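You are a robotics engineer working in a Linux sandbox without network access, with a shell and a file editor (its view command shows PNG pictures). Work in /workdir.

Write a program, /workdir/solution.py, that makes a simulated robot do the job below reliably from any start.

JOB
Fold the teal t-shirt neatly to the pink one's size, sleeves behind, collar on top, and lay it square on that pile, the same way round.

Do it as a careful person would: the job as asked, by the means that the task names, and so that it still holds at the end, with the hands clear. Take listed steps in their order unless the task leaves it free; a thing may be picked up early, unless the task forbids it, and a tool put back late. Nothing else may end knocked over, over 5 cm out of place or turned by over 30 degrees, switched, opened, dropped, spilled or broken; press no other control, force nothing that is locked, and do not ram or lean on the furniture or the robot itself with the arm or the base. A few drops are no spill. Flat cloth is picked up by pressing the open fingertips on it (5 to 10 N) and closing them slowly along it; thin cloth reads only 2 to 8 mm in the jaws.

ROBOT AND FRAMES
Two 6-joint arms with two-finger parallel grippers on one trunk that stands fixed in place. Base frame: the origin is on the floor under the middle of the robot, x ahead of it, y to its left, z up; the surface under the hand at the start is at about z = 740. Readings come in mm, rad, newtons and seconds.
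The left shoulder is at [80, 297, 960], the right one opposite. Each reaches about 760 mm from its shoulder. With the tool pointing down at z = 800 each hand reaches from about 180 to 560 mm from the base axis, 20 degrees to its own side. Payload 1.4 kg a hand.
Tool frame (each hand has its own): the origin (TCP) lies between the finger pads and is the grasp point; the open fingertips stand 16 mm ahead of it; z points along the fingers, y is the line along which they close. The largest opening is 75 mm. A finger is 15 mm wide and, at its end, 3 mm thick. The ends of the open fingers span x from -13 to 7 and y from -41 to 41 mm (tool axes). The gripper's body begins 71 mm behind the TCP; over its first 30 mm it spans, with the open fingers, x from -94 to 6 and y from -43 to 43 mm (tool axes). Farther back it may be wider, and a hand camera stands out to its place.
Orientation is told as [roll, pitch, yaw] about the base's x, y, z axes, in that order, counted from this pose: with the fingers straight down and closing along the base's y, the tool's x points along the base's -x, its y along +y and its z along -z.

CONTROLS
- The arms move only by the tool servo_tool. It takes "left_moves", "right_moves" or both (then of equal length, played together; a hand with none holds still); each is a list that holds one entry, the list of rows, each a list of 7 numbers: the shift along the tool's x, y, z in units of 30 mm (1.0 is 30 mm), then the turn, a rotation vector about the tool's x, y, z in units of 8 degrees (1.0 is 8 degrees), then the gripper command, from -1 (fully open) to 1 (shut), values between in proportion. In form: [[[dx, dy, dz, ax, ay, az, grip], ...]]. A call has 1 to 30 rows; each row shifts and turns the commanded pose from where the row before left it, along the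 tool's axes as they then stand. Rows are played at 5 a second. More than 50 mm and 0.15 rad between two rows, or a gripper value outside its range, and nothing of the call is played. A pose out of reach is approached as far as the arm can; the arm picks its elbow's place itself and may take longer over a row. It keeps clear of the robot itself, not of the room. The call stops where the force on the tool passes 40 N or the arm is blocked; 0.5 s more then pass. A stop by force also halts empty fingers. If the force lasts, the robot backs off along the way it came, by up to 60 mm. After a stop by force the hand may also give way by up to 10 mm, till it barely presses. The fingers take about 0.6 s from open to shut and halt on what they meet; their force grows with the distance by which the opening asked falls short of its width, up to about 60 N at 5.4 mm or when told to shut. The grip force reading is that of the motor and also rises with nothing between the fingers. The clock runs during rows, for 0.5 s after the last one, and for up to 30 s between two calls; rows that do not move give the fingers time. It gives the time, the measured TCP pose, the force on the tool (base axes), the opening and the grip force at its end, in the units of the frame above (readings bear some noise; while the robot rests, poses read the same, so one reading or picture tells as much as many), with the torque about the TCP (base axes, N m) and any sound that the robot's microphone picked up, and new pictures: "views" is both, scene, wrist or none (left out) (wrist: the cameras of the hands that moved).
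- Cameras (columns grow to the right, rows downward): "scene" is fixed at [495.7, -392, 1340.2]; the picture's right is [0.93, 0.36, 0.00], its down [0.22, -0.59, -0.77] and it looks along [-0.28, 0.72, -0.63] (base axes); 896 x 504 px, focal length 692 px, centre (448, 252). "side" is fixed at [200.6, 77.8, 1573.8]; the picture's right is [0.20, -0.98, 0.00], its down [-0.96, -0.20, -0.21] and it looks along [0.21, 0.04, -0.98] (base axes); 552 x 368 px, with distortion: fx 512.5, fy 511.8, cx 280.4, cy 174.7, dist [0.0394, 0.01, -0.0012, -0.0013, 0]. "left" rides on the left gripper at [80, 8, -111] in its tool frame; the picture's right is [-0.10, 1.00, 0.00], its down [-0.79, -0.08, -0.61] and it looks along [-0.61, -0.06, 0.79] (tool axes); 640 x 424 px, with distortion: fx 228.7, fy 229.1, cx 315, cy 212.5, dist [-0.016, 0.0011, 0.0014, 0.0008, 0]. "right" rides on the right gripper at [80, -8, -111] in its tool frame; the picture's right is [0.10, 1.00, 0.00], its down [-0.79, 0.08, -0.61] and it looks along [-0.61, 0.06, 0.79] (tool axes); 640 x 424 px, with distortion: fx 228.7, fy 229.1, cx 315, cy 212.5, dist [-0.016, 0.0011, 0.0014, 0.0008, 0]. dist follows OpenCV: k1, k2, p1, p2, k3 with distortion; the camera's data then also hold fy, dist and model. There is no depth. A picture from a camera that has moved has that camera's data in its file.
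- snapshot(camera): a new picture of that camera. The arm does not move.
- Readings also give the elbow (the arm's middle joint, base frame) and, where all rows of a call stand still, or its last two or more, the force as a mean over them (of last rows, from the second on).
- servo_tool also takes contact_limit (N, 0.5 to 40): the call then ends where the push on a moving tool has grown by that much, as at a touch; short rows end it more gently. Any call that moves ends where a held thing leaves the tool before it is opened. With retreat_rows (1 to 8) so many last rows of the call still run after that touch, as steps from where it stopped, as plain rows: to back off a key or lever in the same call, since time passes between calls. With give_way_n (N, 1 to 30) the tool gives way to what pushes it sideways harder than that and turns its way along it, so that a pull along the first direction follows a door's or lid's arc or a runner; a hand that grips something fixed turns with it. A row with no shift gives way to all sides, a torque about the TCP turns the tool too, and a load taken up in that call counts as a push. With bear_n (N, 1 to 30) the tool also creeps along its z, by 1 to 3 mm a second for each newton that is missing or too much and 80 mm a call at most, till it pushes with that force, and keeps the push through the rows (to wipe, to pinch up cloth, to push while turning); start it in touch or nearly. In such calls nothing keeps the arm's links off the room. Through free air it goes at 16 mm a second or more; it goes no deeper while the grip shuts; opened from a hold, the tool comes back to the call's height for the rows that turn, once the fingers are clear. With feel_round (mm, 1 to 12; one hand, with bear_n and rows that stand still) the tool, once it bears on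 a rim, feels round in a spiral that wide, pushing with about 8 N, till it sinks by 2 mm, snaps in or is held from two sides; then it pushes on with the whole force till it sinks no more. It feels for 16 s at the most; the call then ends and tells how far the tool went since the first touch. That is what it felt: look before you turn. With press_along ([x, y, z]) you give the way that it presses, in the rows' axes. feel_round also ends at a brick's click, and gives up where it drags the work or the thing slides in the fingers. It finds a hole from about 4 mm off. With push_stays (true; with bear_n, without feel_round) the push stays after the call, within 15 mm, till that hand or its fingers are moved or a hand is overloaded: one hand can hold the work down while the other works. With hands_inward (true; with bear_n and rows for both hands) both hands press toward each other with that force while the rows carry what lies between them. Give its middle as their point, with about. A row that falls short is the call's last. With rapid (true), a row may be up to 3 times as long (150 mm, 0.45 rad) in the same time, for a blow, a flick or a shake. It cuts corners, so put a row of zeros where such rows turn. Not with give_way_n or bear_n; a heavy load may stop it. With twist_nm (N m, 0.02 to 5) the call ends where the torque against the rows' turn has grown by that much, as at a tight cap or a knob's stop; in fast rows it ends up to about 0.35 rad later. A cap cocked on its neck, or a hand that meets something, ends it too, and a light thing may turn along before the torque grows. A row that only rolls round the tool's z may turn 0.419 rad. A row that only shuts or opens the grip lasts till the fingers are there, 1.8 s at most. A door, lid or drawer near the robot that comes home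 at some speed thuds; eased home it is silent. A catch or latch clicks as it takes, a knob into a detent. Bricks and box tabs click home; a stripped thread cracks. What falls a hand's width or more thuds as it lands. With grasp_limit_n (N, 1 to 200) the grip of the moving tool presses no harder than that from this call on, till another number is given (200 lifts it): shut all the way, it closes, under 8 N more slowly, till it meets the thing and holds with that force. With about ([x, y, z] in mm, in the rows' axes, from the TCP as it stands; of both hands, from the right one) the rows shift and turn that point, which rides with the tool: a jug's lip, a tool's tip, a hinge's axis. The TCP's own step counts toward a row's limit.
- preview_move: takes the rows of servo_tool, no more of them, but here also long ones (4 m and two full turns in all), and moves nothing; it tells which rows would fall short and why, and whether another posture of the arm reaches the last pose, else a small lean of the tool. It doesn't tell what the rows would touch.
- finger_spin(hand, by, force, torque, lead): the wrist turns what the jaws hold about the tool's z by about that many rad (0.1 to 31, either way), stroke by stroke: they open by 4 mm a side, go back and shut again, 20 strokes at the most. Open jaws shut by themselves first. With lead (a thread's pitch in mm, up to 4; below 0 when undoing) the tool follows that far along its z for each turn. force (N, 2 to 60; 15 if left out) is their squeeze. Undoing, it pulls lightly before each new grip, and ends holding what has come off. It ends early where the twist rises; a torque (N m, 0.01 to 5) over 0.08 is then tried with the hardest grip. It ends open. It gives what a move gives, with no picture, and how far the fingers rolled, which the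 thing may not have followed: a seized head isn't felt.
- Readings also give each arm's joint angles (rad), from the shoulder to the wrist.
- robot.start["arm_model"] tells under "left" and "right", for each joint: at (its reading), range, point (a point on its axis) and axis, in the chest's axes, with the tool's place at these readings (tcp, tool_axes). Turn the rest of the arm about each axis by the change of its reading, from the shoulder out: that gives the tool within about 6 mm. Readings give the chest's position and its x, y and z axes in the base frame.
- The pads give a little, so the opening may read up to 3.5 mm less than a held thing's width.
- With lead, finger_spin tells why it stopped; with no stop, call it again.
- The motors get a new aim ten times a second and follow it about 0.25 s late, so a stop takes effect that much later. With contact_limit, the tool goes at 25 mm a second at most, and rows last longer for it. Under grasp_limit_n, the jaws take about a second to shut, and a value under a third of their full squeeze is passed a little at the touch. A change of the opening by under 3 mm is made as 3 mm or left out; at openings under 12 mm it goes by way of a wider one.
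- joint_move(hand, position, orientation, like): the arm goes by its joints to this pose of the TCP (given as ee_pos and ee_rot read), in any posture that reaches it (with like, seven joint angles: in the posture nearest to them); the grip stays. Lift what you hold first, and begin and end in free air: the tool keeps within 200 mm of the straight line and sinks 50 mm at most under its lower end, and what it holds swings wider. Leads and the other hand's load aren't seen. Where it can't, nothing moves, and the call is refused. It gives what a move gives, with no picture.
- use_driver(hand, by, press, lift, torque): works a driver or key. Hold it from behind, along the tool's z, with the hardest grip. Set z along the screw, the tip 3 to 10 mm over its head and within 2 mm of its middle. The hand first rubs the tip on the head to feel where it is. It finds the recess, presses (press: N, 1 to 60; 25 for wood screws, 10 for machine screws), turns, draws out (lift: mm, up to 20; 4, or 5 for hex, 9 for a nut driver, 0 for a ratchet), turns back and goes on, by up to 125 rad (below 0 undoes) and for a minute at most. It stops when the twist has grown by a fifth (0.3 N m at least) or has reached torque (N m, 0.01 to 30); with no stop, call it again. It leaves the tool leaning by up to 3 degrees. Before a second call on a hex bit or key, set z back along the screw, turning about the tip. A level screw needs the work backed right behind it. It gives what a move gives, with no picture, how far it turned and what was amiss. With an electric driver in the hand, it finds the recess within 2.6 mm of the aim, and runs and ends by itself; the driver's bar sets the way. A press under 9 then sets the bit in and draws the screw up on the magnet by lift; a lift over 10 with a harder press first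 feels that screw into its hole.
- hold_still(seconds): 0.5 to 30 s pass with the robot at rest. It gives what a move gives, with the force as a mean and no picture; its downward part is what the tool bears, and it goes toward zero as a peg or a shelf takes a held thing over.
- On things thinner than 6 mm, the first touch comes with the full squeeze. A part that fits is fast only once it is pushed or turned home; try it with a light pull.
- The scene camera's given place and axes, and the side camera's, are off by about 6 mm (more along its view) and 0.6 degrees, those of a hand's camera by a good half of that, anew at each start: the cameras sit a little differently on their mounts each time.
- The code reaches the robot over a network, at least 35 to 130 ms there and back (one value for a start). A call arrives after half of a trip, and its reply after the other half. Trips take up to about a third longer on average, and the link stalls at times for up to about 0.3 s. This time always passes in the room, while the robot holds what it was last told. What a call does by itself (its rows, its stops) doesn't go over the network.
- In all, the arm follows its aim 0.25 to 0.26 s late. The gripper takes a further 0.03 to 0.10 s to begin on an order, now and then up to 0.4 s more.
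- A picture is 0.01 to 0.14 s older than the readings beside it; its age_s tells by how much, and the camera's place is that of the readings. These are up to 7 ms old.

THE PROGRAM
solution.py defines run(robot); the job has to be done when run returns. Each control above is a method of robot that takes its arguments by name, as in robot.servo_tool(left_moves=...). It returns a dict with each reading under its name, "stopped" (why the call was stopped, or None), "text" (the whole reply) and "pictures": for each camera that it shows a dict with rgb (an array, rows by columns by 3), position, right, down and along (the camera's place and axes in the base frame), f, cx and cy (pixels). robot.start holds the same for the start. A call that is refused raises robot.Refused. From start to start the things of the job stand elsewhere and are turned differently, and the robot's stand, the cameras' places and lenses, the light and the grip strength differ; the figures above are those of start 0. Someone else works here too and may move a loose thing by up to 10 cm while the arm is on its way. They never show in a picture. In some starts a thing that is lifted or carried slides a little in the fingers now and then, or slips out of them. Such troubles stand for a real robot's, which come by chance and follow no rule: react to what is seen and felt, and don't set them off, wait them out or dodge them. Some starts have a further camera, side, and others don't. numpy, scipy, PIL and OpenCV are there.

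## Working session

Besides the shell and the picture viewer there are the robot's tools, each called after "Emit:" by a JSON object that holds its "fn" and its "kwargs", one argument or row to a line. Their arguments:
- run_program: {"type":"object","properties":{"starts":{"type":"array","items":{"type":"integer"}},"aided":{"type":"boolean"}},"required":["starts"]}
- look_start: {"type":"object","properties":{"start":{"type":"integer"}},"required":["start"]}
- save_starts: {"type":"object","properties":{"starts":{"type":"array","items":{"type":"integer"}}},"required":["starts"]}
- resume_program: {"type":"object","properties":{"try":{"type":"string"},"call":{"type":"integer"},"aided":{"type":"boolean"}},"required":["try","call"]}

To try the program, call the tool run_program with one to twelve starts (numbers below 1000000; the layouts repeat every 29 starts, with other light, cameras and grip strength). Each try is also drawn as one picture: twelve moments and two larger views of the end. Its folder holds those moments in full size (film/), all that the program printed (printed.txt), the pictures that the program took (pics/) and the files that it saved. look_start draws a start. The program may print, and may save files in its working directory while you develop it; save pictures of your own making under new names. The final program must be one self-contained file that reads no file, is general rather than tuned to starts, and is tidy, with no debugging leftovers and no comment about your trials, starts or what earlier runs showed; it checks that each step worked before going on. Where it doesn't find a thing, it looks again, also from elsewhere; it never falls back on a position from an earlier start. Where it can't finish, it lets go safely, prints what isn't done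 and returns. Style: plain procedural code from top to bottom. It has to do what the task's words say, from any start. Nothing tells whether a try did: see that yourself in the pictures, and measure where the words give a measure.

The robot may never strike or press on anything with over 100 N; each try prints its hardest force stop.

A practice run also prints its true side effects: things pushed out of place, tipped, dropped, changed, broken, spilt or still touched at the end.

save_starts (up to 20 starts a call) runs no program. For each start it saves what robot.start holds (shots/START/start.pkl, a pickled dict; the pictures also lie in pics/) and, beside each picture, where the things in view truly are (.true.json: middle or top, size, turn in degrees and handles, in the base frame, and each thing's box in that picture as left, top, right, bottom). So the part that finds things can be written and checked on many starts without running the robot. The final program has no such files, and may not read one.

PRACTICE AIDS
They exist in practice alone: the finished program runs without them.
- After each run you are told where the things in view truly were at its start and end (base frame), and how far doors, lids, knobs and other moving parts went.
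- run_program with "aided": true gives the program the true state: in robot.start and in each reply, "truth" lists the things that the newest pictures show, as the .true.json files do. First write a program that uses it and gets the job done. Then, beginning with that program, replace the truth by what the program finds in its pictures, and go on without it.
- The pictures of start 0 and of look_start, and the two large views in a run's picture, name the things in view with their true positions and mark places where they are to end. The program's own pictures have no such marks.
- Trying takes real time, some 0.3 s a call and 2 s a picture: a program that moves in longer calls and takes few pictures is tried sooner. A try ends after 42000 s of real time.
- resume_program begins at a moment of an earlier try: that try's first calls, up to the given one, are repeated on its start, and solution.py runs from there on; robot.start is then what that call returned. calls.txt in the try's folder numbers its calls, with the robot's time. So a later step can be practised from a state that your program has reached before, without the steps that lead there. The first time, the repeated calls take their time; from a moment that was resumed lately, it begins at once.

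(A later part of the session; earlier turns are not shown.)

```bash
cd /workdir; cat dev/src_011/a_head.py dev/src_011/e_job.py
```

```text
"""Folds the teal t-shirt and lays it on the pile of folded shirts.

Both hands lift the shirt by its right fold line and lay it down to and fro, which tucks both sides and
sleeves behind. They then lift that strip by its middle and lay it, halved, on the pile. Every grasp and
the lay on the pile are aimed by the camera of the hand that does them.

Lengths are in mm and angles in degrees. A frame on the table is (x, y, heading); on a shirt, u runs from
the hem to the collar and v to the left. A hand's aim is (x, y, z, yaw, tilt) of its fingertips.
"""
import cv2
import numpy as np
from scipy.optimize import least_squares
from scipy.spatial import cKDTree
from scipy.spatial.transform import Rotation as Rot, Slerp

LEFT, RIGHT = HANDS = ('left', 'right')
SIDE = {LEFT: 1.0, RIGHT: -1.0}
MOUNT = {hand: np.array([60, 300 * SIDE[hand], 960]) for hand in HANDS}
DOWN = np.diag([-1.0, 1.0, -1.0])       # tool axes with the fingers straight down
TIP = 16.0                              # fingertips ahead of the TCP
TABLE = 740.0
CLOTH = TABLE + 2                       # top of the flat shirt
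STRIP = TABLE + 8                       # rim of the shirt with its sides folded
PILE_RIM = TABLE + 31                   # middle of the top shirt's rounded edge
PILE_TOP = TABLE + 41
CORNER = np.array([50.0, -700.0])       # where pictures from above begin
TEAL = np.array([-0.57, -0.02])         # the shirt's tints in white light

HALF_SHIRT = [(0, 182), (292, 183), (293, 189), (281, 218), (286, 226), (377, 281), (386, 277), (447, 177),
              (466, 133), (485, 80), (500, 57), (491, 42), (487, 28), (484, 0)]
SHIRT = np.array(HALF_SHIRT + [(u, -v) for u, v in HALF_SHIRT[-2::-1]], float)
COLLAR_TIP = np.array([500.0, -57])     # the right one

OVERVIEW = {LEFT: np.array([305.0, 150, 1000, -12, 0]), RIGHT: np.array([280.0, -100, 1000, 8, -5])}
PINCH = 42                              # opening from which the cloth is pinched up
SHOULDER = 442                          # u of the pinch on the shoulder
NARROWER = 10
TAUT = 6
TURN = 8
UPPER = 252
GRIP = 60
STRETCH = 3
TWIST = {LEFT: -10, RIGHT: 32}
LAY_TILT = {LEFT: 33, RIGHT: -10}
HOVER = 145
END = -105
REACH = 776


# ---------------------------------------------------------------- looking for things

def look(rig, camera):
    """A new picture; that of a hand's camera with the known errors of the arm's readings taken out."""
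    view = read_picture(rig['robot'].snapshot(camera=camera)['pictures'][camera], rig['cast'][camera])
    if camera not in HANDS:
        return view
    tip, axes = read_pose(rig, camera)
    view.update(pivot=tip, free=~gripper_mask(view, tip, axes, rig['now'][camera + '_grip_width']))
    shift, turn = misreading(rig, camera, tip, axes)
    return displaced(view, turn, shift + [0, 0, rig['errors'][camera]['height']])


def overview(rig, hands, step=(0, 0)):
    rig['opening'].update({h: 22 for h in hands})
    glide(rig, [{h: OVERVIEW[h] + [*step, 0, 0, 0] for h in hands}])


def calibrate(rig):
    """Finds the flat shirt with all cameras. Its known shape tells by how much each arm's readings are off."""
    for step in ((0, 0), (70, 60), (20, -90)):
        overview(rig, HANDS, step)
        fits = {h: search_shirt(look(rig, h), OUTLINE, range(-40, 41, 10), 10) for h in HANDS}
        if min(met for _, _, met in fits.values()) > 0.75:
            break
    else:
        raise Trouble('I do not see the teal t-shirt lying flat')
    frames = [frame for frame, _, _ in fits.values()]
    guess = np.mean(frames, axis=0)
    fixed = []
    for camera in set(rig['cast']) - set(HANDS):
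        view = look(rig, camera)
        frame, _, met = match(view, flat_rim(view), OUTLINE, guess, 2)
        if met > 0.35 and abs(frame[2] - guess[2]) < 10 and np.linalg.norm(frame[:2] - guess[:2]) < 50:
            fixed.append(frame)
    angle = np.mean(fixed or frames, axis=0)[2]
    middle = np.mean([place(frame, (200, 0)) for frame in frames + fixed], axis=0)
    shirt = np.r_[middle - 200 * heading(angle), angle]
    for hand, (frame, lean, _) in fits.items():
        tip, axes = read_pose(rig, hand)
        level, wrist = arm_axes(hand, tip, axes)
        turn = Rot.from_rotvec([0, 0, angle - frame[2]], degrees=True) * Rot.from_rotvec([*lean[:2], 0], degrees=True)
        rig['errors'][hand] = dict(shift=(place(shirt, within(frame, tip)) - tip[:2]) @ level[:2], height=lean[2],
                                   turn=np.linalg.solve(wrist, turn.as_rotvec(degrees=True)))
    return shirt


def find_shirt(rig):
    """The frame of the shirt while it lies flat."""
    for step in ((0, 0), (70, 60), (20, -90)):
        overview(rig, HANDS, step)
        frame, _, met = max((search_shirt(look(rig, h), OUTLINE, range(-40, 41, 10)) for h in HANDS), key=lambda fit: fit[2])
        if met > 0.6:
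            return frame
    raise Trouble('I do not see the teal t-shirt lying flat')


def find_shoulder(rig):
    """The frame of the right shoulder once the hem is lifted; a pleat at the collar lets it turn against the rest."""
    u, v, _ = OUTLINE.T
    for y in (100, 170, 40):
        glide(rig, [{LEFT: (480, y, TABLE + 220, 0, 12)}])
        view = look(rig, LEFT)
        top, lean, met = search_shirt(view, OUTLINE[(u > 380) & (v > COLLAR_TIP[1])], range(-21, 50, 7))
        seam = OUTLINE[(u > 400) & (v < -75)]
        rim = cKDTree(to_level(leaned(view, lean), flat_rim(view)[0], CLOTH)[:, :2])
        frames = [np.r_[place(top, COLLAR_TIP) - place((0, 0, angle), COLLAR_TIP), angle] for angle in top[2] + np.arange(-40, 15)]
        gaps = [np.minimum(rim.query(place(frame, seam))[0], 20).mean() for frame in frames]
        if met > 0.7 and min(gaps) < 6:
            return frames[np.argmin(gaps)]
    raise Trouble('I do not see the shoulder of the teal t-shirt')


def find_strip(rig, angle):
    """The frame at the middle of the shirt once its sides are folded, and its widths."""
    for step in ((0, 0), (60, 0), (0, 70)):
        overview(rig, [LEFT], step)
        view = look(rig, LEFT)
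        patch = largest_patch(view, view['teal'], STRIP)
        if len(patch) > 15000:
            frame, length, widths = measure(patch, angle)
            if 470 < length < 535:
                frame[:2] = place(frame, (length / 2 - UPPER, 0))
                return frame, widths
    raise Trouble('the sides did not fold into a straight strip')


def beside_pile(rig, middle):
    """The right hand's picture from where it has the whole pile in view."""
    glide(rig, [{RIGHT: (max(0.7 * middle[0] + 47, 250), middle[1] + 215, 1005, -4, -4)}])
    return look(rig, RIGHT)


def spot_pile(rig):
    """Roughly the middle of the pink shirt."""
    for step in ((0, 0), (110, -110), (0, -280)):
        overview(rig, [RIGHT], step)
        view = look(rig, RIGHT)
        patch = largest_patch(view, view['pink'], PILE_RIM)
        if len(patch) > 4000:
            return patch.mean(0)
    raise Trouble('I do not see the pink t-shirt')


def find_pile(rig, middle):
    """The pink shirt's frame, size and outline; it is looked for first about the given middle."""
    for _ in range(4):
        view = beside_pile(rig, middle)
        patch = largest_patch(view, view['pink'], PILE_RIM)
        if len(patch) < 4000:
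            middle = spot_pile(rig)
            continue
        frame, length, widths = measure(patch, 0)
        model = model_of(view, pile_rim(view), frame, PILE_RIM)
        model = model[(abs(model[:, :2]) < np.array([length, widths.max()]) / 2 + 12).all(1)]
        if len(np.unique(np.arctan2(model[:, 1], model[:, 0]) // 0.1)) > 53 and np.linalg.norm(frame[:2] - middle) < 20:
            return dict(frame=frame, length=length, width=widths.max(), model=model)
        middle = frame[:2]
    raise Trouble('I do not see the whole of the pink t-shirt')


# ---------------------------------------------------------------- the job

def pinch(rig, grips):
    """Pinches the cloth up at grips, (x, y, yaw, tilt) for each hand; tells whether it was there and is held."""
    hands = list(grips)
    before = look(rig, 'scene')

    def over(height):
        return {h: (x, y, TABLE + height, yaw, tilt) for h, (x, y, yaw, tilt) in grips.items()}

    rig['opening'].update({h: PINCH for h in hands})
    glide(rig, [over(90), over(40)])
    if not stirred(before, look(rig, 'scene')):
        glide(rig, [over(17)], 100)
        bear(rig, hands, [PINCH] * 8, 0.4)
        bear(rig, hands, [*range(PINCH - 4, 7, -4), 0, 0, 0], 0.9)
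        set_fingers(rig, hands, 0)
        shift(rig, hands, [(0, 0, 50)], watch=False)
        if all(holds(rig, h) for h in hands):
            return True
        glide(rig, [over(22)], 100, watch=False)
        set_fingers(rig, hands, 22)
    shift(rig, hands, [(0, 0, 90)])
    return False


def take_hem(rig, shirt, fold):
    """The right hand takes the hem on the right fold line and draws the shirt within the left hand's reach."""
    for _ in range(4):
        u = 35 + max(0, 222 - place(shirt, (35, -fold))[0])
        yaw = shirt[2] + 5
        glide(rig, [{LEFT: (420, 260, 930, 0, 10), RIGHT: (*place(shirt, (u, -fold)), TABLE + 100, yaw, -12)}])
        view = look(rig, RIGHT)
        frame, _, met = match(view, flat_rim(view), OUTLINE, shirt)
        if met > 0.6 and pinch(rig, {RIGHT: (*place(frame, (u, -fold)), yaw, -12)}):
            glide(rig, [{RIGHT: (240, -100, TABLE + 170, 30, 0)}], 125)
            return u
        shirt = find_shirt(rig)
    raise Trouble('I could not pick up the hem')


def take_shoulder(rig, fold):
    """The left hand takes the right shoulder on the fold line."""
    for _ in range(4):
        frame = find_shoulder(rig)
        spot, yaw = place(frame, (SHOULDER, -fold - 3)), frame[2] - 5
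        if pinch(rig, {LEFT: (*spot, yaw, least_tilt(rig, LEFT, spot, yaw))}):
            return
    raise Trouble('I could not pick up the shoulder')


def lay_strip(rig, strip, u_hem, fold):
    """Hangs the shirt from its right fold line and lays it down to and fro, so that both sides end up behind."""
    half = (SHOULDER - u_hem + TAUT) / 2

    def key(middle, angle, height):
        reach = half * heading(angle)
        return {LEFT: (*(middle + reach), TABLE + height, angle - 10, 27), RIGHT: (*(middle - reach), TABLE + height, angle, 0)}

    def over(v):
        return place(strip, ((SHOULDER + u_hem) / 2 - 242, v))

    left, right = (fingertips(rig, h)[:2] for h in HANDS)
    middle, angle = (left + right) / 2, np.degrees(np.arctan2(*(left - right)[::-1]))
    glide(rig, [key(middle + [20, 15], angle + 5, 200), key((middle + over(-60)) / 2 + [10, 0], (angle + strip[2]) / 2, 310),
                key(over(-60), strip[2], 395)], 125)
    turn = 2 * fold + TURN
    way = [(-60, 388), (-52, 365), (30, 292), (338 - turn, turn), (315 - turn, turn - 22),
           (-18, fold - 12), (22 - fold, 30), (7 - fold, 13)]
    glide(rig, [key(over(v), strip[2], height) for v, height in way], 110)
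    let_go(rig, HANDS, -22 * heading(strip[2] + 90))


def carrying(frame, z, tilts, spread=0):
    """The hands' aims for holding the shirt's middle across the frame."""
    return {h: (*place(frame, (0, SIDE[h] * (GRIP + spread))), z, frame[2] - 90 + TWIST[h], tilts[h]) for h in HANDS}


def take_middle(rig, angle):
    """Both hands pinch the strip across its middle, through the sides that lie folded behind."""
    for _ in range(4):
        glide(rig, [{LEFT: OVERVIEW[LEFT], RIGHT: (330, -200, 980, 0, 0)}])
        strip, _ = find_strip(rig, angle)
        tilt = max(least_tilt(rig, RIGHT, place(strip, (0, -GRIP)), strip[2] - 90 + TWIST[RIGHT]), 18)
        tilts = {LEFT: min(tilt + 13, 40), RIGHT: tilt}
        glide(rig, [carrying(strip, TABLE + 130, tilts, 35)])
        if pinch(rig, {h: np.delete(aim, 2) for h, aim in carrying(strip, TABLE, tilts).items()}):
            return strip, tilts
    raise Trouble('I could not pick up the folded shirt')


def lay_on_pile(rig, strip, tilts, pile):
    """Lifts the strip so that it hangs in halves, and lays it on the pile from the far edge toward the robot."""
    high = PILE_TOP + 262

    def over(u):
        return np.r_[place(pile['frame'], (u, 0)), pile['frame'][2]]

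    ahead = next(u for u in range(HOVER, -200, -3) if np.linalg.norm(place(over(u), (0, GRIP)) - MOUNT[LEFT][:2]) < REACH)

    def between(way, turned, z):
        frame = strip + np.array([way ** 1.5, way, turned]) * (over(ahead) - strip)
        return carrying(frame, z, {h: tilts[h] + turned * (LAY_TILT[h] - tilts[h]) for h in HANDS}, STRETCH)

    glide(rig, [between(0.05, 0.05, TABLE + 170), between(0.15, 0.3, high - 20), between(0.42, 0.75, high + 5)], 125)
    glide(rig, [between(0.7, 1, high + 5), between(1, 1, high)], 125)
    way = [(min(ahead, HOVER - 7), 242), (HOVER - 85, 165), (HOVER - 155, 97), (END + 18, 40), (END, 20)]
    glide(rig, [carrying(over(u), PILE_TOP + height, LAY_TILT, STRETCH) for u, height in way], 110)
    let_go(rig, HANDS)


def check_result(rig, pile):
    glide(rig, [{LEFT: OVERVIEW[LEFT], RIGHT: (*rig['aim'][RIGHT][:2], 950, 0, 0)}])
    view = beside_pile(rig, pile['frame'][:2])
    patch = within(pile['frame'], largest_patch(view, view['teal'], PILE_TOP + 8))
    beyond = np.r_[patch.max(0), -patch.min(0)] - np.tile([pile['length'], pile['width']], 2) / 2
    print('beyond the far, left, near and right edge:', beyond.round())


def run(robot):
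    rig = dict(robot=robot, now=robot.start, opening={h: 75 for h in HANDS}, aim={h: np.zeros(5) for h in HANDS},
               errors={h: dict(shift=np.zeros(2), turn=np.zeros(3), height=0.0) for h in HANDS},
               cast={camera: colour_cast(picture) for camera, picture in robot.start['pictures'].items()})
    try:
        shirt = calibrate(rig)
        pile = find_pile(rig, spot_pile(rig))
        fold = (pile['width'] - NARROWER) / 2
        beside = max(place(pile['frame'], (u, pile['width'] / 2))[1] for u in (0, 120)) + 295
        strip = np.array([np.clip(shirt[0] + 140, 385, 430), np.clip(beside, 100, 140), 75])
        u_hem = take_hem(rig, shirt, fold)
        take_shoulder(rig, fold)
        lay_strip(rig, strip, u_hem, fold)
        overview(rig, HANDS)
        pile = find_pile(rig, pile['frame'][:2])
        strip, tilts = take_middle(rig, strip[2])
        lay_on_pile(rig, strip, tilts, pile)
        check_result(rig, pile)
    except Trouble as trouble:
        print('Not done:', trouble)
```

```bash
cd /workdir; cat src/b_kin.py src/c_move.py src/d_see.py
```

```text
# ---------------------------------------------------------------- arm geometry

def heading(degrees):
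    return np.array([np.cos(np.radians(degrees)), np.sin(np.radians(degrees))])


def tool_axes(yaw, tilt):
    """Tool turned by yaw about the vertical, its fingers pointing ahead by tilt, both tips level."""
    return Rot.from_euler('ZY', [yaw, -tilt], degrees=True).as_matrix() @ DOWN


def outward(hand, point):
    """The level direction from the hand's shoulder to the point."""
    way = np.r_[point[:2] - MOUNT[hand][:2], 0]
    return way / np.linalg.norm(way)


def arm_axes(hand, tip, axes):
    """As columns: the directions along and across the arm; and the axes of the wrist's three joints."""
    out = outward(hand, tip - (166 + TIP) * axes[:, 2] - 44 * axes[:, 0])
    across = np.array([-out[1], out[0], 0])
    front = np.cross(axes[:, 2], across)
    return np.c_[out, across], np.c_[across, front / np.linalg.norm(front), axes[:, 2]]


def misreading(rig, hand, tip, axes):
    """The shift and the turn that take a pose as it is read to the true one."""
    level, wrist = arm_axes(hand, tip, axes)
    errors = rig['errors'][hand]
    return level @ errors['shift'], Rot.from_rotvec(wrist @ errors['turn'], degrees=True).as_matrix()


def room(hand, tip, axes):
    """How far (about in rad) each of these tool axes, with the fingertips at tip, is from the arm's limits."""
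    x, z = axes[:, :, 0], axes[:, :, 2]
    wrist = tip - (166 + TIP) * z - 44 * x - MOUNT[hand]
    turn = np.arctan2(wrist[:, 1], wrist[:, 0])
    out = np.c_[np.cos(turn), np.sin(turn), 0 * turn]
    sideways = np.arcsin(np.clip(np.cross(out, z)[:, 2], -1, 1))
    pitch = np.arctan2((z * out).sum(1), z[:, 2]) % (2 * np.pi)
    ahead = (wrist * out).sum(1) - 20 - 74 * np.sin(pitch)
    up = wrist[:, 2] - 74 * np.cos(pitch)
    stretch = (ahead ** 2 + up ** 2 - 264 ** 2 - 252.3 ** 2) / (2 * 264 * 252.3)
    bend = np.arccos(np.clip(stretch, -1, 1))
    shoulder = np.arctan2(ahead, up) - np.arctan2(252.3 * np.sin(bend), 264 + 252.3 * np.cos(bend))
    nod = pitch - shoulder - bend - 0.24
    front = np.cos(pitch)[:, None] * out - np.sin(pitch)[:, None] * [0, 0, 1]
    roll = np.arctan2((np.cross(front, x) * z).sum(1), (front * x).sum(1))
    joints = [3 * (0.97 - stretch), 2.76 - bend, 1.5 - abs(nod), 1.45 - abs(sideways), 2.0 - abs(roll)]
    bulk = np.array([[80, 0, -127], [-75, 20, -101], [-75, -20, -101], [-10, 25, -101], [-10, -25, -101]])
    points = tip + np.einsum('nij,kj->nki', axes, bulk)
    stand = np.maximum(points[..., 0] - 182, points[..., 2] - 865) - [8, 31, 31, 23, 23]
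    return np.min(joints + [stand.min(1) / 100], axis=0)


def posture(hand, tip, wanted, before):
    """Tool axes within reach that are nearest to those wanted: leaned along the arm and turned as little as may be."""
    if room(hand, tip, wanted[None])[0] > 0.03:
        return wanted
    lean, sway, turn = (a.ravel() for a in np.meshgrid(np.arange(-20, 96, 3.0), np.arange(-24, 25, 6.0), np.arange(-48, 49, 8.0)))
    x, y, _ = outward(hand, tip)
    axes = (Rot.from_rotvec(np.outer(lean, [y, -x, 0]) + np.outer(sway, [x, y, 0]), degrees=True)
            * Rot.from_rotvec(np.outer(turn, [0, 0, 1]), degrees=True)).as_matrix() @ wanted
    jump = np.degrees(np.arccos(np.clip((np.einsum('nij,ij->n', axes, before) - 1) / 2, -1, 1)))
    cost = lean ** 2 + 2 * sway ** 2 + 2 * turn ** 2 + jump ** 2 + 1e6 * np.maximum(0.03 - room(hand, tip, axes), 0)
    return axes[cost.argmin()]


def as_read(rig, hand, aim):
    """The fingertips' place and the tool's axes as they will be read when the hand is truly at aim."""
    tip, axes = np.array(aim[:3], float), tool_axes(*aim[3:])
    shift, turn = misreading(rig, hand, tip, axes)
    return tip - shift, turn.T @ axes


def least_tilt(rig, hand, spot, yaw):
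    """The smallest tilt with which the hand reaches this spot of the table at ease."""
    for tilt in range(46):
        tip, axes = as_read(rig, hand, (*spot, TABLE, yaw, tilt))
        if room(hand, tip, axes[None])[0] > 0.06:
            break
    return tilt


def read_pose(rig, hand):
    """Where the fingertips are read to be, and the tool's axes."""
    axes = Rot.from_euler('xyz', rig['now'][hand + '_ee_rot']).as_matrix() @ DOWN
    return np.array(rig['now'][hand + '_ee_pos']) + TIP * axes[:, 2], axes


def fingertips(rig, hand):
    tip, axes = read_pose(rig, hand)
    return tip + misreading(rig, hand, tip, axes)[0]


def grip_value(opening):
    return float(np.clip(1 - opening / 37.5, -1, 1))


def plan(rig, keys, speed):
    """Poses, row by row, through keys, each of which maps the hands that move to their aims; and each key's row."""
    hands = list(keys[0])
    tips = {h: [read_pose(rig, h)[0]] for h in hands}
    axes = {h: [read_pose(rig, h)[1]] for h in hands}
    last = {h: np.r_[fingertips(rig, h), rig['aim'][h][3:]] for h in hands}
    marks = []
    for key in keys:
        change = {h: np.array(key[h], float) - last[h] for h in hands}
        steps = int(max(np.abs(change[h] * [1, 1, 1, 2, 2]).max() for h in hands) / 35) + 1
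        for h in hands:
            for share in np.arange(1, steps + 1) / steps:
                tip, wanted = as_read(rig, h, last[h] + share * change[h])
                tips[h].append(tip)
                axes[h].append(posture(h, tip, wanted, axes[h][-1]))
            last[h] = np.array(key[h], float)
        marks.append(len(tips[hands[0]]) - 1)
    turns = {h: Rot.from_matrix(axes[h]) for h in hands}
    effort = np.max([np.linalg.norm(np.diff(tips[h], axis=0), axis=1) / (speed / 5) for h in hands]
                    + [(turns[h][:-1].inv() * turns[h][1:]).magnitude() / 0.13 for h in hands], axis=0)
    clock = np.r_[0, np.cumsum(effort + 1e-6)]
    pace = np.r_[0, 0.5, np.ones(int(clock[-1])), 0.5]
    times = np.minimum(np.cumsum(pace) / pace.sum(), 1) * clock[-1]
    path = {h: (np.array([np.interp(times, clock, c) for c in np.transpose(tips[h])]).T,
                Slerp(clock, turns[h])(times).as_matrix()) for h in hands}
    return path, np.searchsorted(times, clock[marks] - 1e-6)


def rows_along(tips, axes, opening):
    shifts = np.einsum('nij,ni->nj', axes[:-1], np.diff(tips - TIP * axes[:, :, 2], axis=0)) / 30
    turns = Rot.from_matrix(axes[:-1].transpose(0, 2, 1) @ axes[1:]).as_rotvec(degrees=True) / 8
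    return np.c_[shifts, turns, np.full(len(shifts), grip_value(opening))].tolist()


# ---------------------------------------------------------------- moving

class Trouble(Exception):
    """A step of the job did not work."""


def play(rig, rows, **options):
    rig['now'] = rig['robot'].servo_tool(**{hand + '_moves': [rows[hand]] for hand in rows}, **options)


def holds(rig, hand):
    return rig['opening'][hand] == 0 and 1.2 < rig['now'][hand + '_grip_width'] < 12


def glide(rig, keys, speed=220, watch=True):
    """Moves the hands through keys, and makes sure that those which hold the shirt keep it."""
    holding = [hand for hand in HANDS if holds(rig, hand) and (watch or hand not in keys[0])]
    for _ in range(3):
        path, marks = plan(rig, keys, speed)
        for first in range(0, marks[-1], 30):
            part = slice(first, first + 31)
            play(rig, {h: rows_along(tips[part], axes[part], rig['opening'][h]) for h, (tips, axes) in path.items()})
            lost = [hand for hand in holding if not holds(rig, hand)]
            if rig['now']['stopped'] or lost:
                break
        row = first + np.argmin(sum(np.linalg.norm(path[h][0][part] - read_pose(rig, h)[0], axis=1) for h in path))
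        reached = min(np.searchsorted(marks, row), len(keys) - 1)
        rig['aim'].update({h: np.array(keys[reached if rig['now']['stopped'] or lost else -1][h], float) for h in path})
        if lost:
            raise Trouble('the shirt slipped out of the %s hand' % lost[0])
        if not rig['now']['stopped']:
            return
        if 'left the tool' not in rig['now']['stopped']:
            break
        keys = keys[reached:]
    raise Trouble('an arm was stopped: ' + rig['now']['stopped'])


def shift(rig, hands, steps, watch=True):
    """Moves the hands by steps, each counted from where they are now."""
    tips = {h: fingertips(rig, h) for h in hands}
    glide(rig, [{h: (*(tips[h] + step), *rig['aim'][h][3:]) for h in hands} for step in steps], 125, watch)


def skid(rig, hand):
    """The way, in the tool's axes, by which the soft arm lets the fingertips skid under the pinching force."""
    tip, axes = read_pose(rig, hand)
    out = outward(hand, tip)
    return (5 + 36 * (axes[:, 2] @ out)) * out @ axes


def bear(rig, hands, openings, against_skid=0.0):
    """Presses the fingertips straight down while the fingers go through the openings."""
    downs = {h: -read_pose(rig, h)[1][2] for h in hands}
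    together = np.ptp(list(downs.values()), axis=0).max() < 0.25
    for group in [hands] if together else [[h] for h in hands]:
        steps = {h: -against_skid * skid(rig, h) / 30 / len(openings) for h in group}
        rows = {h: [[*(steps[h] + [0.01 * (-1) ** i, 0, 0]).tolist(), 0, 0, 0, grip_value(opening)]
                    for i, opening in enumerate(openings)] for h in group}
        play(rig, rows, bear_n=6, press_along=np.mean([downs[h] for h in group], axis=0).tolist())


def set_fingers(rig, hands, opening):
    rig['opening'].update({h: opening for h in hands})
    play(rig, {h: [[0, 0, 0, 0, 0, 0, grip_value(opening)]] * 2 for h in hands})


def let_go(rig, hands, away=(0, 0)):
    """Opens the fingers just enough and draws them off the cloth, a little toward away and then up."""
    set_fingers(rig, hands, 22)
    shift(rig, hands, [(*away, 12), (*away, 70)])


# ---------------------------------------------------------------- seeing

def place(frame, points):
    """Points given in a frame on the table, in the base frame."""
    cos, sin = heading(frame[2])
    return np.asarray(points, float)[..., :2] @ [[cos, sin], [-sin, cos]] + frame[:2]


def within(frame, points):
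    """Points given in the base frame, in a frame on the table."""
    cos, sin = heading(frame[2])
    return (np.asarray(points, float)[..., :2] - frame[:2]) @ [[cos, -sin], [sin, cos]]


def along_outline(corners, z):
    """Points 1 mm apart round a polygon, at the height z."""
    ring = np.vstack([corners, corners[:1]])
    way = np.r_[0, np.cumsum(np.linalg.norm(np.diff(ring, axis=0), axis=1))]
    at = np.arange(0, way[-1])
    return np.c_[np.interp(at, way, ring[:, 0]), np.interp(at, way, ring[:, 1]), np.full(len(at), z)]


OUTLINE = along_outline(SHIRT, CLOTH)


def tints(rgb):
    """Red and blue against green, as logarithms, so that shade does not change them."""
    shade = np.log(cv2.GaussianBlur(rgb.astype(np.float32), (0, 0), 1.0) + 6)
    return shade[..., [0, 2]] - shade[..., [1]]


def colour_cast(picture):
    """How far a camera's colours are off, as the teal shirt shows it."""
    tint = tints(picture['rgb']).reshape(-1, 2)
    teal = tint[tint[:, 0] < -0.38]
    return np.median(teal, axis=0) - TEAL if len(teal) > 2000 else np.zeros(2)


def to_pixels(view, points):
    seen = (points - view['position']) @ view['axes'].T
    return seen[:, :2] / np.maximum(seen[:, 2:], 1.0) * np.diag(view['lens'])[:2] + view['lens'][:2, 2]


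def to_level(view, pixels, z):
    rays = np.c_[pixels, np.ones(len(pixels))] @ np.linalg.inv(view['lens']).T @ view['axes']
    return view['position'] + rays * (z - view['position'][2]) / np.minimum(rays[:, 2:], -1e-3)


def read_picture(picture, cast):
    """A picture without its lens distortion, sorted into colours."""
    lens = np.array([[picture['f'], 0, picture['cx']], [0, picture.get('fy', picture['f']), picture['cy']], [0, 0, 1]])
    rgb = cv2.undistort(picture['rgb'], lens, np.array(picture.get('dist', np.zeros(5)), float))
    red, blue = np.moveaxis(tints(rgb) - cast, -1, 0)
    sure = (red < -0.38) & (abs(blue) < 0.15)
    teal = (red < -0.2) & grown(sure, 3)
    position = np.array(picture['position'], float)
    return dict(lens=lens, position=position, pivot=position, free=np.ones_like(teal), teal=teal,
                axes=np.array([picture['right'], picture['down'], picture['along']], float),
                wood=(red > 0.04) & (red < 0.42) & (blue < -0.16),
                pink=(red + blue > 0.12) & (blue > -0.1) & (red < 0.6) & (rgb[..., 0] > 70))


def gripper_mask(view, tip, axes, opening):
    """The part of a hand camera's picture that its gripper may hide."""
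    ends = [(x, y * (opening / 2 + 7), 4) for x in (-17, 11) for y in (-1, 1)]
    body = [(x, y * 54, z) for x in (-96, 10) for y in (-1, 1) for z in (-75, -117)]
    hull = cv2.convexHull(to_pixels(view, tip + np.array(ends + body) @ axes.T).astype(np.int32))
    return cv2.fillConvexPoly(np.zeros(view['teal'].shape, np.uint8), hull, 1) > 0


def grown(mask, pixels):
    return cv2.dilate(mask.astype(np.uint8), np.ones((2 * pixels + 1, 2 * pixels + 1))) > 0


def displaced(view, turn, shift):
    """The view with its camera turned about the pivot and shifted."""
    pivot = view['pivot'] + shift
    return dict(view, axes=view['axes'] @ turn.T, pivot=pivot, position=pivot + turn @ (view['position'] - view['pivot']))


def leaned(view, lean):
    """The view with its camera turned about the x and y axes by lean[:2], and raised by lean[2]."""
    return displaced(view, Rot.from_rotvec([*lean[:2], 0], degrees=True).as_matrix(), [0, 0, lean[2]])


def rim_of(inside, outside):
    """Pixels on the rim of the patches of inside where outside borders them, and the rim's normals there."""
    soft = cv2.GaussianBlur(inside.astype(np.float32), (0, 0), 1.5)
    rims = cv2.findContours((soft > 0.5).astype(np.uint8), cv2.RETR_LIST, cv2.CHAIN_APPROX_NONE)[0]
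    pixels = np.vstack([np.zeros((0, 2), int)] + [rim[:, 0] for rim in rims if len(rim) > 30])
    pixels = pixels[np.pad(grown(outside, 4)[3:-3, 3:-3], 3)[pixels[:, 1], pixels[:, 0]]]
    slope = np.dstack(np.gradient(soft)[::-1])[pixels[:, 1], pixels[:, 0]]
    normals = -slope / (np.linalg.norm(slope, axis=1, keepdims=True) + 1e-6)
    return pixels + 0.5 * normals, normals


def from_above(view, picture, z, step):
    """The picture as seen from above on the level z: cell (i, j) lies at step * (i, j) + CORNER."""
    cells = np.moveaxis(np.mgrid[:int(900 / step), :int(1300 / step)], 0, -1)
    points = np.c_[(step * cells + CORNER).reshape(-1, 2), np.full(cells.size // 2, z)]
    pixels = to_pixels(view, points).reshape(cells.shape).astype(np.float32)
    return cv2.remap(picture.astype(np.float32), pixels, None, cv2.INTER_LINEAR)


def largest_patch(view, mask, z):
    """Points 2 mm apart that fill the hull of the mask's largest patch on the level z."""
    top = (from_above(view, mask, z, 2) > 0.5).astype(np.uint8)
    rims = cv2.findContours(cv2.morphologyEx(top, cv2.MORPH_OPEN, np.ones((3, 3))), cv2.RETR_EXTERNAL, cv2.CHAIN_APPROX_SIMPLE)[0]
    patch = np.zeros_like(top)
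    if rims:
        cv2.fillPoly(patch, [cv2.convexHull(max(rims, key=cv2.contourArea))], 1)
    return 2.0 * np.argwhere(patch) + CORNER


def measure(patch, near):
    """The frame in the middle of a four-sided patch, headed about along near; its length, and its widths along it."""
    edge = cv2.minAreaRect(patch.astype(np.float32))[2]
    frame = np.r_[patch.mean(0), near + (edge - near + 45) % 90 - 45]
    for _ in range(3):
        u, v = within(frame, patch).T
        bands = np.linspace(u.min() + 45, u.max() - 45, 9)
        sides = np.array([(v[abs(u - band) < 3].min(), v[abs(u - band) < 3].max()) for band in bands])
        slope, offset = np.polyfit(bands, sides.mean(1), 1)
        frame = np.r_[place(frame, [(u.min() + u.max()) / 2, offset]), frame[2] + np.degrees(slope)]
    return frame, np.ptp(u), np.ptp(sides, axis=1)


def flat_rim(view):
    return rim_of(view['teal'], view['wood'])


def pile_rim(view):
    return rim_of(view['pink'], ~grown(view['teal'] | ~view['free'], 9))


def model_of(view, rim, frame, z):
    """A rim as points in the frame, to find the same thing again from elsewhere."""
    points = within(frame, to_level(view, rim[0], z))
    return np.c_[points, np.full(len(points), z)]


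def match(view, rim, model, frame, doubt=1.0):
    """Lays the model's points on the rim. The camera may lean a little, the more the greater the doubt about it.

    Returns the model's frame, the lean, and the share of the model in view that has met the rim.
    """
    pixels, normals = rim
    if len(pixels) < 60:
        return np.array(frame), np.zeros(3), 0.0

    def drawn(guess, points):
        return to_pixels(leaned(view, guess[3:]), np.c_[place(guess, points), points[:, 2]])

    def misses(guess, points, weight):
        return np.r_[weight * ((drawn(guess, points) - pixels) * normals).sum(1), (guess - start) / leeway]

    guess = start = np.r_[frame, 0, 0, 0].astype(float)
    leeway = np.r_[10, 10, 3, doubt * np.array([0.05, 0.05, 0.3])]
    for reach in (25, 25, 18, 12, 8, 8, 5, 3, 2, 2):
        gaps, nearest = cKDTree(drawn(guess, model)).query(pixels)
        guess = least_squares(misses, guess, args=(model[nearest], 1 / (1 + (gaps / reach) ** 2)), max_nfev=4).x
    spots = drawn(guess, model)
    inside = spots[(spots > 0).all(1) & (spots < np.array(view['free'].shape[::-1]) - 1).all(1)]
    inside = inside[view['free'][inside[:, 1].astype(int), inside[:, 0].astype(int)]]
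    return guess[:3], guess[3:], (cKDTree(pixels).query(inside)[0] < 3).sum() / max(len(inside), 150)


def search_shirt(view, model, headings, doubt=1.0):
    """The best match of the flat shirt's outline, or of a model that is the upper part of it, anywhere in view."""
    top = from_above(view, view['teal'] * 1.0 - view['wood'], CLOTH, 5)
    cells = 5.0 * np.moveaxis(np.mgrid[-70:71, -70:71], 0, -1)
    rim, fits = flat_rim(view), []
    for angle in headings:
        frame = np.r_[-300 * heading(angle), angle]
        shape = cv2.fillPoly(np.zeros(cells.shape[:2], np.uint8), [(place(frame, SHIRT)[:, ::-1] / 5 + 70).round().astype(np.int32)], 1)
        stencil = (2.0 * shape - grown(shape, 8)) * (within(frame, cells)[..., 0] > model[:, 0].min() - 40)
        score = cv2.filter2D(top, -1, stencil.astype(np.float32), borderType=cv2.BORDER_CONSTANT)
        frame[:2] += 5.0 * np.array(np.unravel_index(score.argmax(), score.shape)) + CORNER
        fits.append(match(view, rim, model, frame, doubt))
    return max(fits, key=lambda fit: fit[2])


def stirred(before, after):
    """Whether the shirt has moved between two pictures of a fixed camera."""
    changed = before['teal'] & after['wood'] | before['wood'] & after['teal']
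    return (~grown(~changed, 4)).sum() > 150
```

```bash
cd /workdir; diff dev/src_011/e_job.py src/e_job.py; diff dev/src_011/a_head.py src/a_head.py; cat dev/x_dev.py dev/var.py dev/mk.sh dev/fin.py; python3 dev/fin.py 012
```

```text
76,79c76,79
< def find_strip(rig, angle):
<     """The frame at the middle of the shirt once its sides are folded, and its widths."""
<     for step in ((0, 0), (60, 0), (0, 70)):
<         overview(rig, [LEFT], step)
---
> def find_strip(rig, strip):
>     """The frame between the shoulders once the sides are folded, and the widths of the shirt's upper half."""
>     for step in ((0, 0), (30, -50), (-40, 60)):
>         glide(rig, [{LEFT: (*(place(strip, (70, 0)) + step), 1000, -12, 0)}])
83,84c83,85
<             frame, length, widths = measure(patch, angle)
<             if 470 < length < 535:
---
>             u = within(strip, patch)[:, 0]
>             frame, length, widths = measure(patch[u > u.max() - 280], strip[2])
>             if widths.max() < 250:
181c182,183
<         return {LEFT: (*(middle + reach), TABLE + height, angle - 10, 27), RIGHT: (*(middle - reach), TABLE + height, angle, 0)}
---
>         return {LEFT: (*(middle + reach), TABLE + height, angle - 25, 20),
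>                 RIGHT: (*(middle - reach), max(TABLE + height, PILE_TOP + 15), angle - 5, 0)}
202,203c204,205
< def take_middle(rig, angle):
<     """Both hands pinch the strip across its middle, through the sides that lie folded behind."""
---
> def take_middle(rig, strip):
>     """Both hands pinch the strip at the shoulders, through the sleeves that lie folded behind."""
205,211c207,214
<         glide(rig, [{LEFT: OVERVIEW[LEFT], RIGHT: (330, -200, 980, 0, 0)}])
<         strip, _ = find_strip(rig, angle)
<         tilt = max(least_tilt(rig, RIGHT, place(strip, (0, -GRIP)), strip[2] - 90 + TWIST[RIGHT]), 18)
<         tilts = {LEFT: min(tilt + 13, 40), RIGHT: tilt}
<         glide(rig, [carrying(strip, TABLE + 130, tilts, 35)])
<         if pinch(rig, {h: np.delete(aim, 2) for h, aim in carrying(strip, TABLE, tilts).items()}):
<             return strip, tilts
---
>         glide(rig, [{RIGHT: (330, -330, 980, 0, 0)}])
>         frame, _ = find_strip(rig, strip)
>         tilt = max(least_tilt(rig, RIGHT, place(frame, (0, -GRIP)), frame[2] - 90 + TWIST[RIGHT]), 14)
>         tilts = {LEFT: min(tilt + 16, 35), RIGHT: tilt}
>         for hand, aim in carrying(frame, TABLE + 130, tilts, 35).items():
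>             glide(rig, [{hand: aim}])
>         if pinch(rig, {h: np.delete(aim, 2) for h, aim in carrying(frame, TABLE, tilts).items()}):
>             return frame, tilts
216,217c219,221
<     """Lifts the strip so that it hangs in halves, and lays it on the pile from the far edge toward the robot."""
<     high = PILE_TOP + 262
---
>     """Hangs the strip from its shoulders and lays it on the pile to and fro: hem half face down, collar half on top."""
>     hang = 500 - UPPER - 13
>     high = PILE_TOP + hang + 18
222a227,228
>     fold = (ahead + END + 8 - hang) / 2
>     back = next(u for u in np.arange(fold - 12, 0, 3) if over(u)[0] > 205)
228,231c234,243
<     glide(rig, [between(0.05, 0.05, TABLE + 170), between(0.15, 0.3, high - 20), between(0.42, 0.75, high + 5)], 125)
<     glide(rig, [between(0.7, 1, high + 5), between(1, 1, high)], 125)
<     way = [(min(ahead, HOVER - 7), 242), (HOVER - 85, 165), (HOVER - 155, 97), (END + 18, 40), (END, 20)]
<     glide(rig, [carrying(over(u), PILE_TOP + height, LAY_TILT, STRETCH) for u, height in way], 110)
---
>     def lay(way):
>         glide(rig, [carrying(over(u), PILE_TOP + height, LAY_TILT, STRETCH) for u, height in way], 110)
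> 
>     glide(rig, [between(0.1, 0.1, TABLE + 170), between(0.3, 0.4, TABLE + 350), between(0.45, 0.7, high)], 125)
>     glide(rig, [between(0.7, 1, high), between(1, 1, high)], 100)
>     rig['robot'].hold_still(seconds=1.0)
>     line = hang + 15 - ahead
>     lay([(ahead, hang - 5), (ahead - 30, hang - 30), (0, line)])
>     lay([(back, line + back), (max(back, fold + 7), line + fold - 35)])
>     lay([((fold + END) / 2 + 12, 105), (END - 15, 62), (END, 52), (END, 22)])
251,253c263,264
<         beside = max(place(pile['frame'], (u, pile['width'] / 2))[1] for u in (0, 120)) + 295
<         strip = np.array([np.clip(shirt[0] + 140, 385, 430), np.clip(beside, 100, 140), 75])
<         u_hem = take_hem(rig, shirt, fold)
---
>         strip = np.array([374.0, -145, 82])
>         u_hem = take_hem(rig, shirt, fold - TAPER)
256,258c267
<         overview(rig, HANDS)
<         pile = find_pile(rig, pile['frame'][:2])
<         strip, tilts = take_middle(rig, strip[2])
---
>         strip, tilts = take_middle(rig, strip)
40,41c40,42
< UPPER = 252
< GRIP = 60
---
> UPPER = 62
> TAPER = 0
> GRIP = 65
43,47c44,48
< TWIST = {LEFT: -10, RIGHT: 32}
< LAY_TILT = {LEFT: 33, RIGHT: -10}
< HOVER = 145
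< END = -105
< REACH = 776
---
> TWIST = {LEFT: -20, RIGHT: 32}
> LAY_TILT = {LEFT: 33, RIGHT: 0}
> HOVER = 108
> END = 66
> REACH = 740


# ---- dev logging (not part of the final program)
import os, time, traceback, sys, pickle
np.set_printoptions(precision=1, suppress=True, linewidth=200)
LOG = open('log.txt', 'w'); T0 = time.time(); N = [0]; RIG = []
def log(*a): LOG.write(' '.join(str(x) for x in a) + '\n'); LOG.flush()
def start_number(): return int(os.environ.get('DRY') or os.getcwd().split('start')[-1])
def stage():
    names = [f.name for f in traceback.extract_stack()]; names = names[names.index("run") + 2:] if 'run' in names else names
    return '/'.join(n for n in dict.fromkeys(names) if n not in ('stage', 'play', 'glide', 'match', 'run', 'look', 'logged', '<dictcomp>', 'servo_tool'))[:30]
_play, _match, _look, _run, _measure, _stirred = play, match, look, run, measure, stirred
def true_teal(r):
    for t in r.get('truth', []):
        if 'teal' in t['name']: log('   TRUE', np.array(t['own_corners']).astype(int).tolist(), t['neck'], t['top_z'], 'wall %.0f' % (time.time() - T0))
def play(rig, rows, **kw):
    RIG[:] = [rig]
    st = stage(); extra = (st in SHOW) and 'bear_n' not in kw
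    _play(rig, rows, **kw, **({'views': 'both'} if extra else {})); r = rig['now']; N[0] += 1
    for h in rows:
        log('%3d %-26s t=%.1f %s' % (N[0], st, r['clock'], h[0]), fingertips(rig, h), np.degrees(r[h + '_ee_rot']).round(), 'F', np.array(r[h + '_ft_force']).round(), 'w', r[h + '_grip_width'], r[h + '_grasp_force'], r['stopped'] or '')
    for l in r['text'].split('\n'):
        if 'reach' in l or 'sound' in l or 'left the' in l: log('   !!', l[:200])
    if extra:
        true_teal(r)
        if 'side' in rig['cast'] and st.startswith('lay_on_pile'): rig['robot'].snapshot(camera='side'); N[0] += 1
SHOW = ('lay_on_pile', 'lay_on_pile/lay', 'take_middle/pinch/set_fingers')
def look(rig, camera):
    N[0] += 1; v = _look(rig, camera)
    if not os.environ.get('DRY'): pickle.dump({k: v[k] for k in ('lens', 'position', 'pivot', 'axes')}, open('view_%03d_%s.pkl' % (N[0], camera), 'wb'))
    return v
def match(view, rim, model, frame, *a):
    r = _match(view, rim, model, frame, *a)
    if 'search' in [f.name[:6] for f in traceback.extract_stack()]: return r
    log('    match', stage(), 'frame', r[0], 'moved', r[0] - frame, 'lean', r[1], 'met %.2f' % r[2], len(rim[0])); return r
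def stirred(a, b):
    log('    stirred', [int((~grown(~(a['teal'] & b['wood'] | a['wood'] & b['teal']), k)).sum()) for k in (0, 2, 4)]); return _stirred(a, b)
_search = search_shirt
def search_shirt(*a):
    r = _search(*a); log('    search', stage(), r[0], 'lean', r[1], 'met %.2f' % r[2]); return r
def measure(patch, near):
    r = _measure(patch, near); log('    measure', stage(), r[0], 'len %.0f' % r[1], r[2].round()); return r
def logged(f):
    def logged(rig, *a):
        r = f(rig, *a); log('  =', f.__name__, {k: v for k, v in r.items() if k != 'model'} if isinstance(r, dict) else r, rig['errors'] if f.__name__ == 'calibrate' else '', a[0] if f.__name__ == 'pinch' and print is None else ''); return r
    return logged
calibrate, find_shoulder, find_pile, find_strip = (logged(f) for f in (calibrate, find_shoulder, find_pile, find_strip))
_pinch = pinch
def pinch(rig, grips):
    log('  grips', {h: np.array(g) for h, g in grips.items()}); return _pinch(rig, grips)
def run(robot):
    v = VAR.get(start_number(), {}); globals().update(v); log('VAR', v)
    _run(robot)
    if not os.environ.get('DRY'):
        rig = RIG[0]
        if not any(holds(rig, h) for h in HANDS) and 'PILE' in globals(): final_views(rig)
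        for cam in ('scene', 'side'):
            if cam in robot.start['pictures']: true_teal(robot.snapshot(camera=cam))
_check = check_result
def check_result(rig, pile):
    globals()['PILE'] = pile; return _check(rig, pile)
def final_views(rig):
    f = PILE['frame']
    glide(rig, [{RIGHT: (*place(f, (0, -25)), 1040, f[2] + 88, 0)}]); look(rig, RIGHT)
    glide(rig, [{RIGHT: (230, -540, 1000, 0, 0), LEFT: (*place(f, (0, 190)), 900, f[2] - 90, 15)}]); look(rig, LEFT)
    glide(rig, [{LEFT: (300, 300, 1000, 0, 0)}])
VAR = {12: dict(GRIP=68), 19: dict(GRIP=60), 25: dict(GRIP=68), 13: dict(GRIP=76), 21: dict(GRIP=68, TAPER=15), 26: dict(GRIP=60, TAPER=15),
       5: dict(GRIP=76, TAPER=15), 8: dict(GRIP=68, STRETCH=9), 3: dict(GRIP=76, STRETCH=9), 28: dict(GRIP=60, UPPER=78), 15: dict(GRIP=68, UPPER=78), 18: dict(GRIP=68, NARROWER=20)}
cd /workdir; cat src/a_head.py src/b_kin.py src/c_move.py src/d_see.py src/e_job.py dev/x_dev.py dev/var.py > solution.py
"""final views of a batch: python3 dev/fin.py BATCH [which] ; which: top(-1 right) / beside(-2 right) / left"""
import sys, glob, pickle, re; sys.path.insert(0,'/workdir/dev')
from vis import *
def corrected(path):
    c=load(path); d=path.split('/pics/')[0]; cam=path.split('_')[-1][:-4]
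    views=sorted(glob.glob(f'{d}/view_*_{cam}.pkl')); best=None
    for v in views:
        v=pickle.load(open(v,'rb')); e=np.linalg.norm(v['position']-c['position'])+100*np.abs(v['axes']-cam_axes(c)).max()
        if best is None or e<best[0]+1e-9: best=(e,v)
    if best and best[0]<45: v=best[1]; c=dict(c,position=v['position'],right=v['axes'][0],down=v['axes'][1],along=v['axes'][2])
    return c
def frame_of(d):
    l=[l for l in open(d+'/log.txt') if '= find_pile' in l][-1]; return np.array(re.search(r"'frame': array\(\[(.*?)\]",l).group(1).split(','),float)
def view(path,f,z=795,R=190,s=0.8):
    c=corrected(path); a=np.radians(f[2]); U,V=np.meshgrid(np.arange(R,-R,-s),np.arange(R,-R,-s),indexing='ij')
    X=f[0]+U*np.cos(a)-V*np.sin(a); Y=f[1]+U*np.sin(a)+V*np.cos(a)
    uv=project(c,np.stack([X,Y,np.full_like(X,z)],-1)).astype(np.float32)
    im=np.ascontiguousarray(cv2.remap(c['rgb'],uv[...,0],uv[...,1],cv2.INTER_CUBIC)[:,:,::-1])
    cv2.rectangle(im,(int((R-107)/s),int((R-121)/s)),(int((R+107)/s),int((R+121)/s)),(255,255,255),1)
    cv2.putText(im,path.split('runs/')[-1].split('/pics')[0]+' '+open(path.split('/pics')[0]+'/log.txt').readline()[4:-1].replace("'",''),(4,14),0,0.5,(0,255,255),1); return im
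def grid(ims,n,out):
    ims=ims+[ims[0]*0]*(-len(ims)%n); cv2.imwrite(out,np.vstack([np.hstack(ims[i:i+n]) for i in range(0,len(ims),n)]))
if __name__=='__main__':
    ds=sorted(glob.glob(f'/workdir/runs/{sys.argv[1]}_start*'),key=lambda d:int(d.split('start')[-1]))
    grid([view(sorted(glob.glob(d+'/pics/*_right.png'))[-1],frame_of(d)) for d in ds],4,'/tmp/top.png')
    def raw(d,cam,k,box):
        im=cv2.imread(sorted(glob.glob(d+f'/pics/*_{cam}.png'))[k])[box]; im=cv2.resize(im,None,fx=475/im.shape[1],fy=475/im.shape[1],interpolation=cv2.INTER_CUBIC); cv2.putText(im,d.split('/')[-1],(4,14),0,0.5,(0,255,255),1); return im
    grid([raw(d,'left',-1,np.s_[0:300,100:540]) for d in ds],4,'/tmp/left.png')
    grid([raw(d,'right',-2,np.s_[20:300,0:320]) for d in ds],4,'/tmp/beside.png')
```

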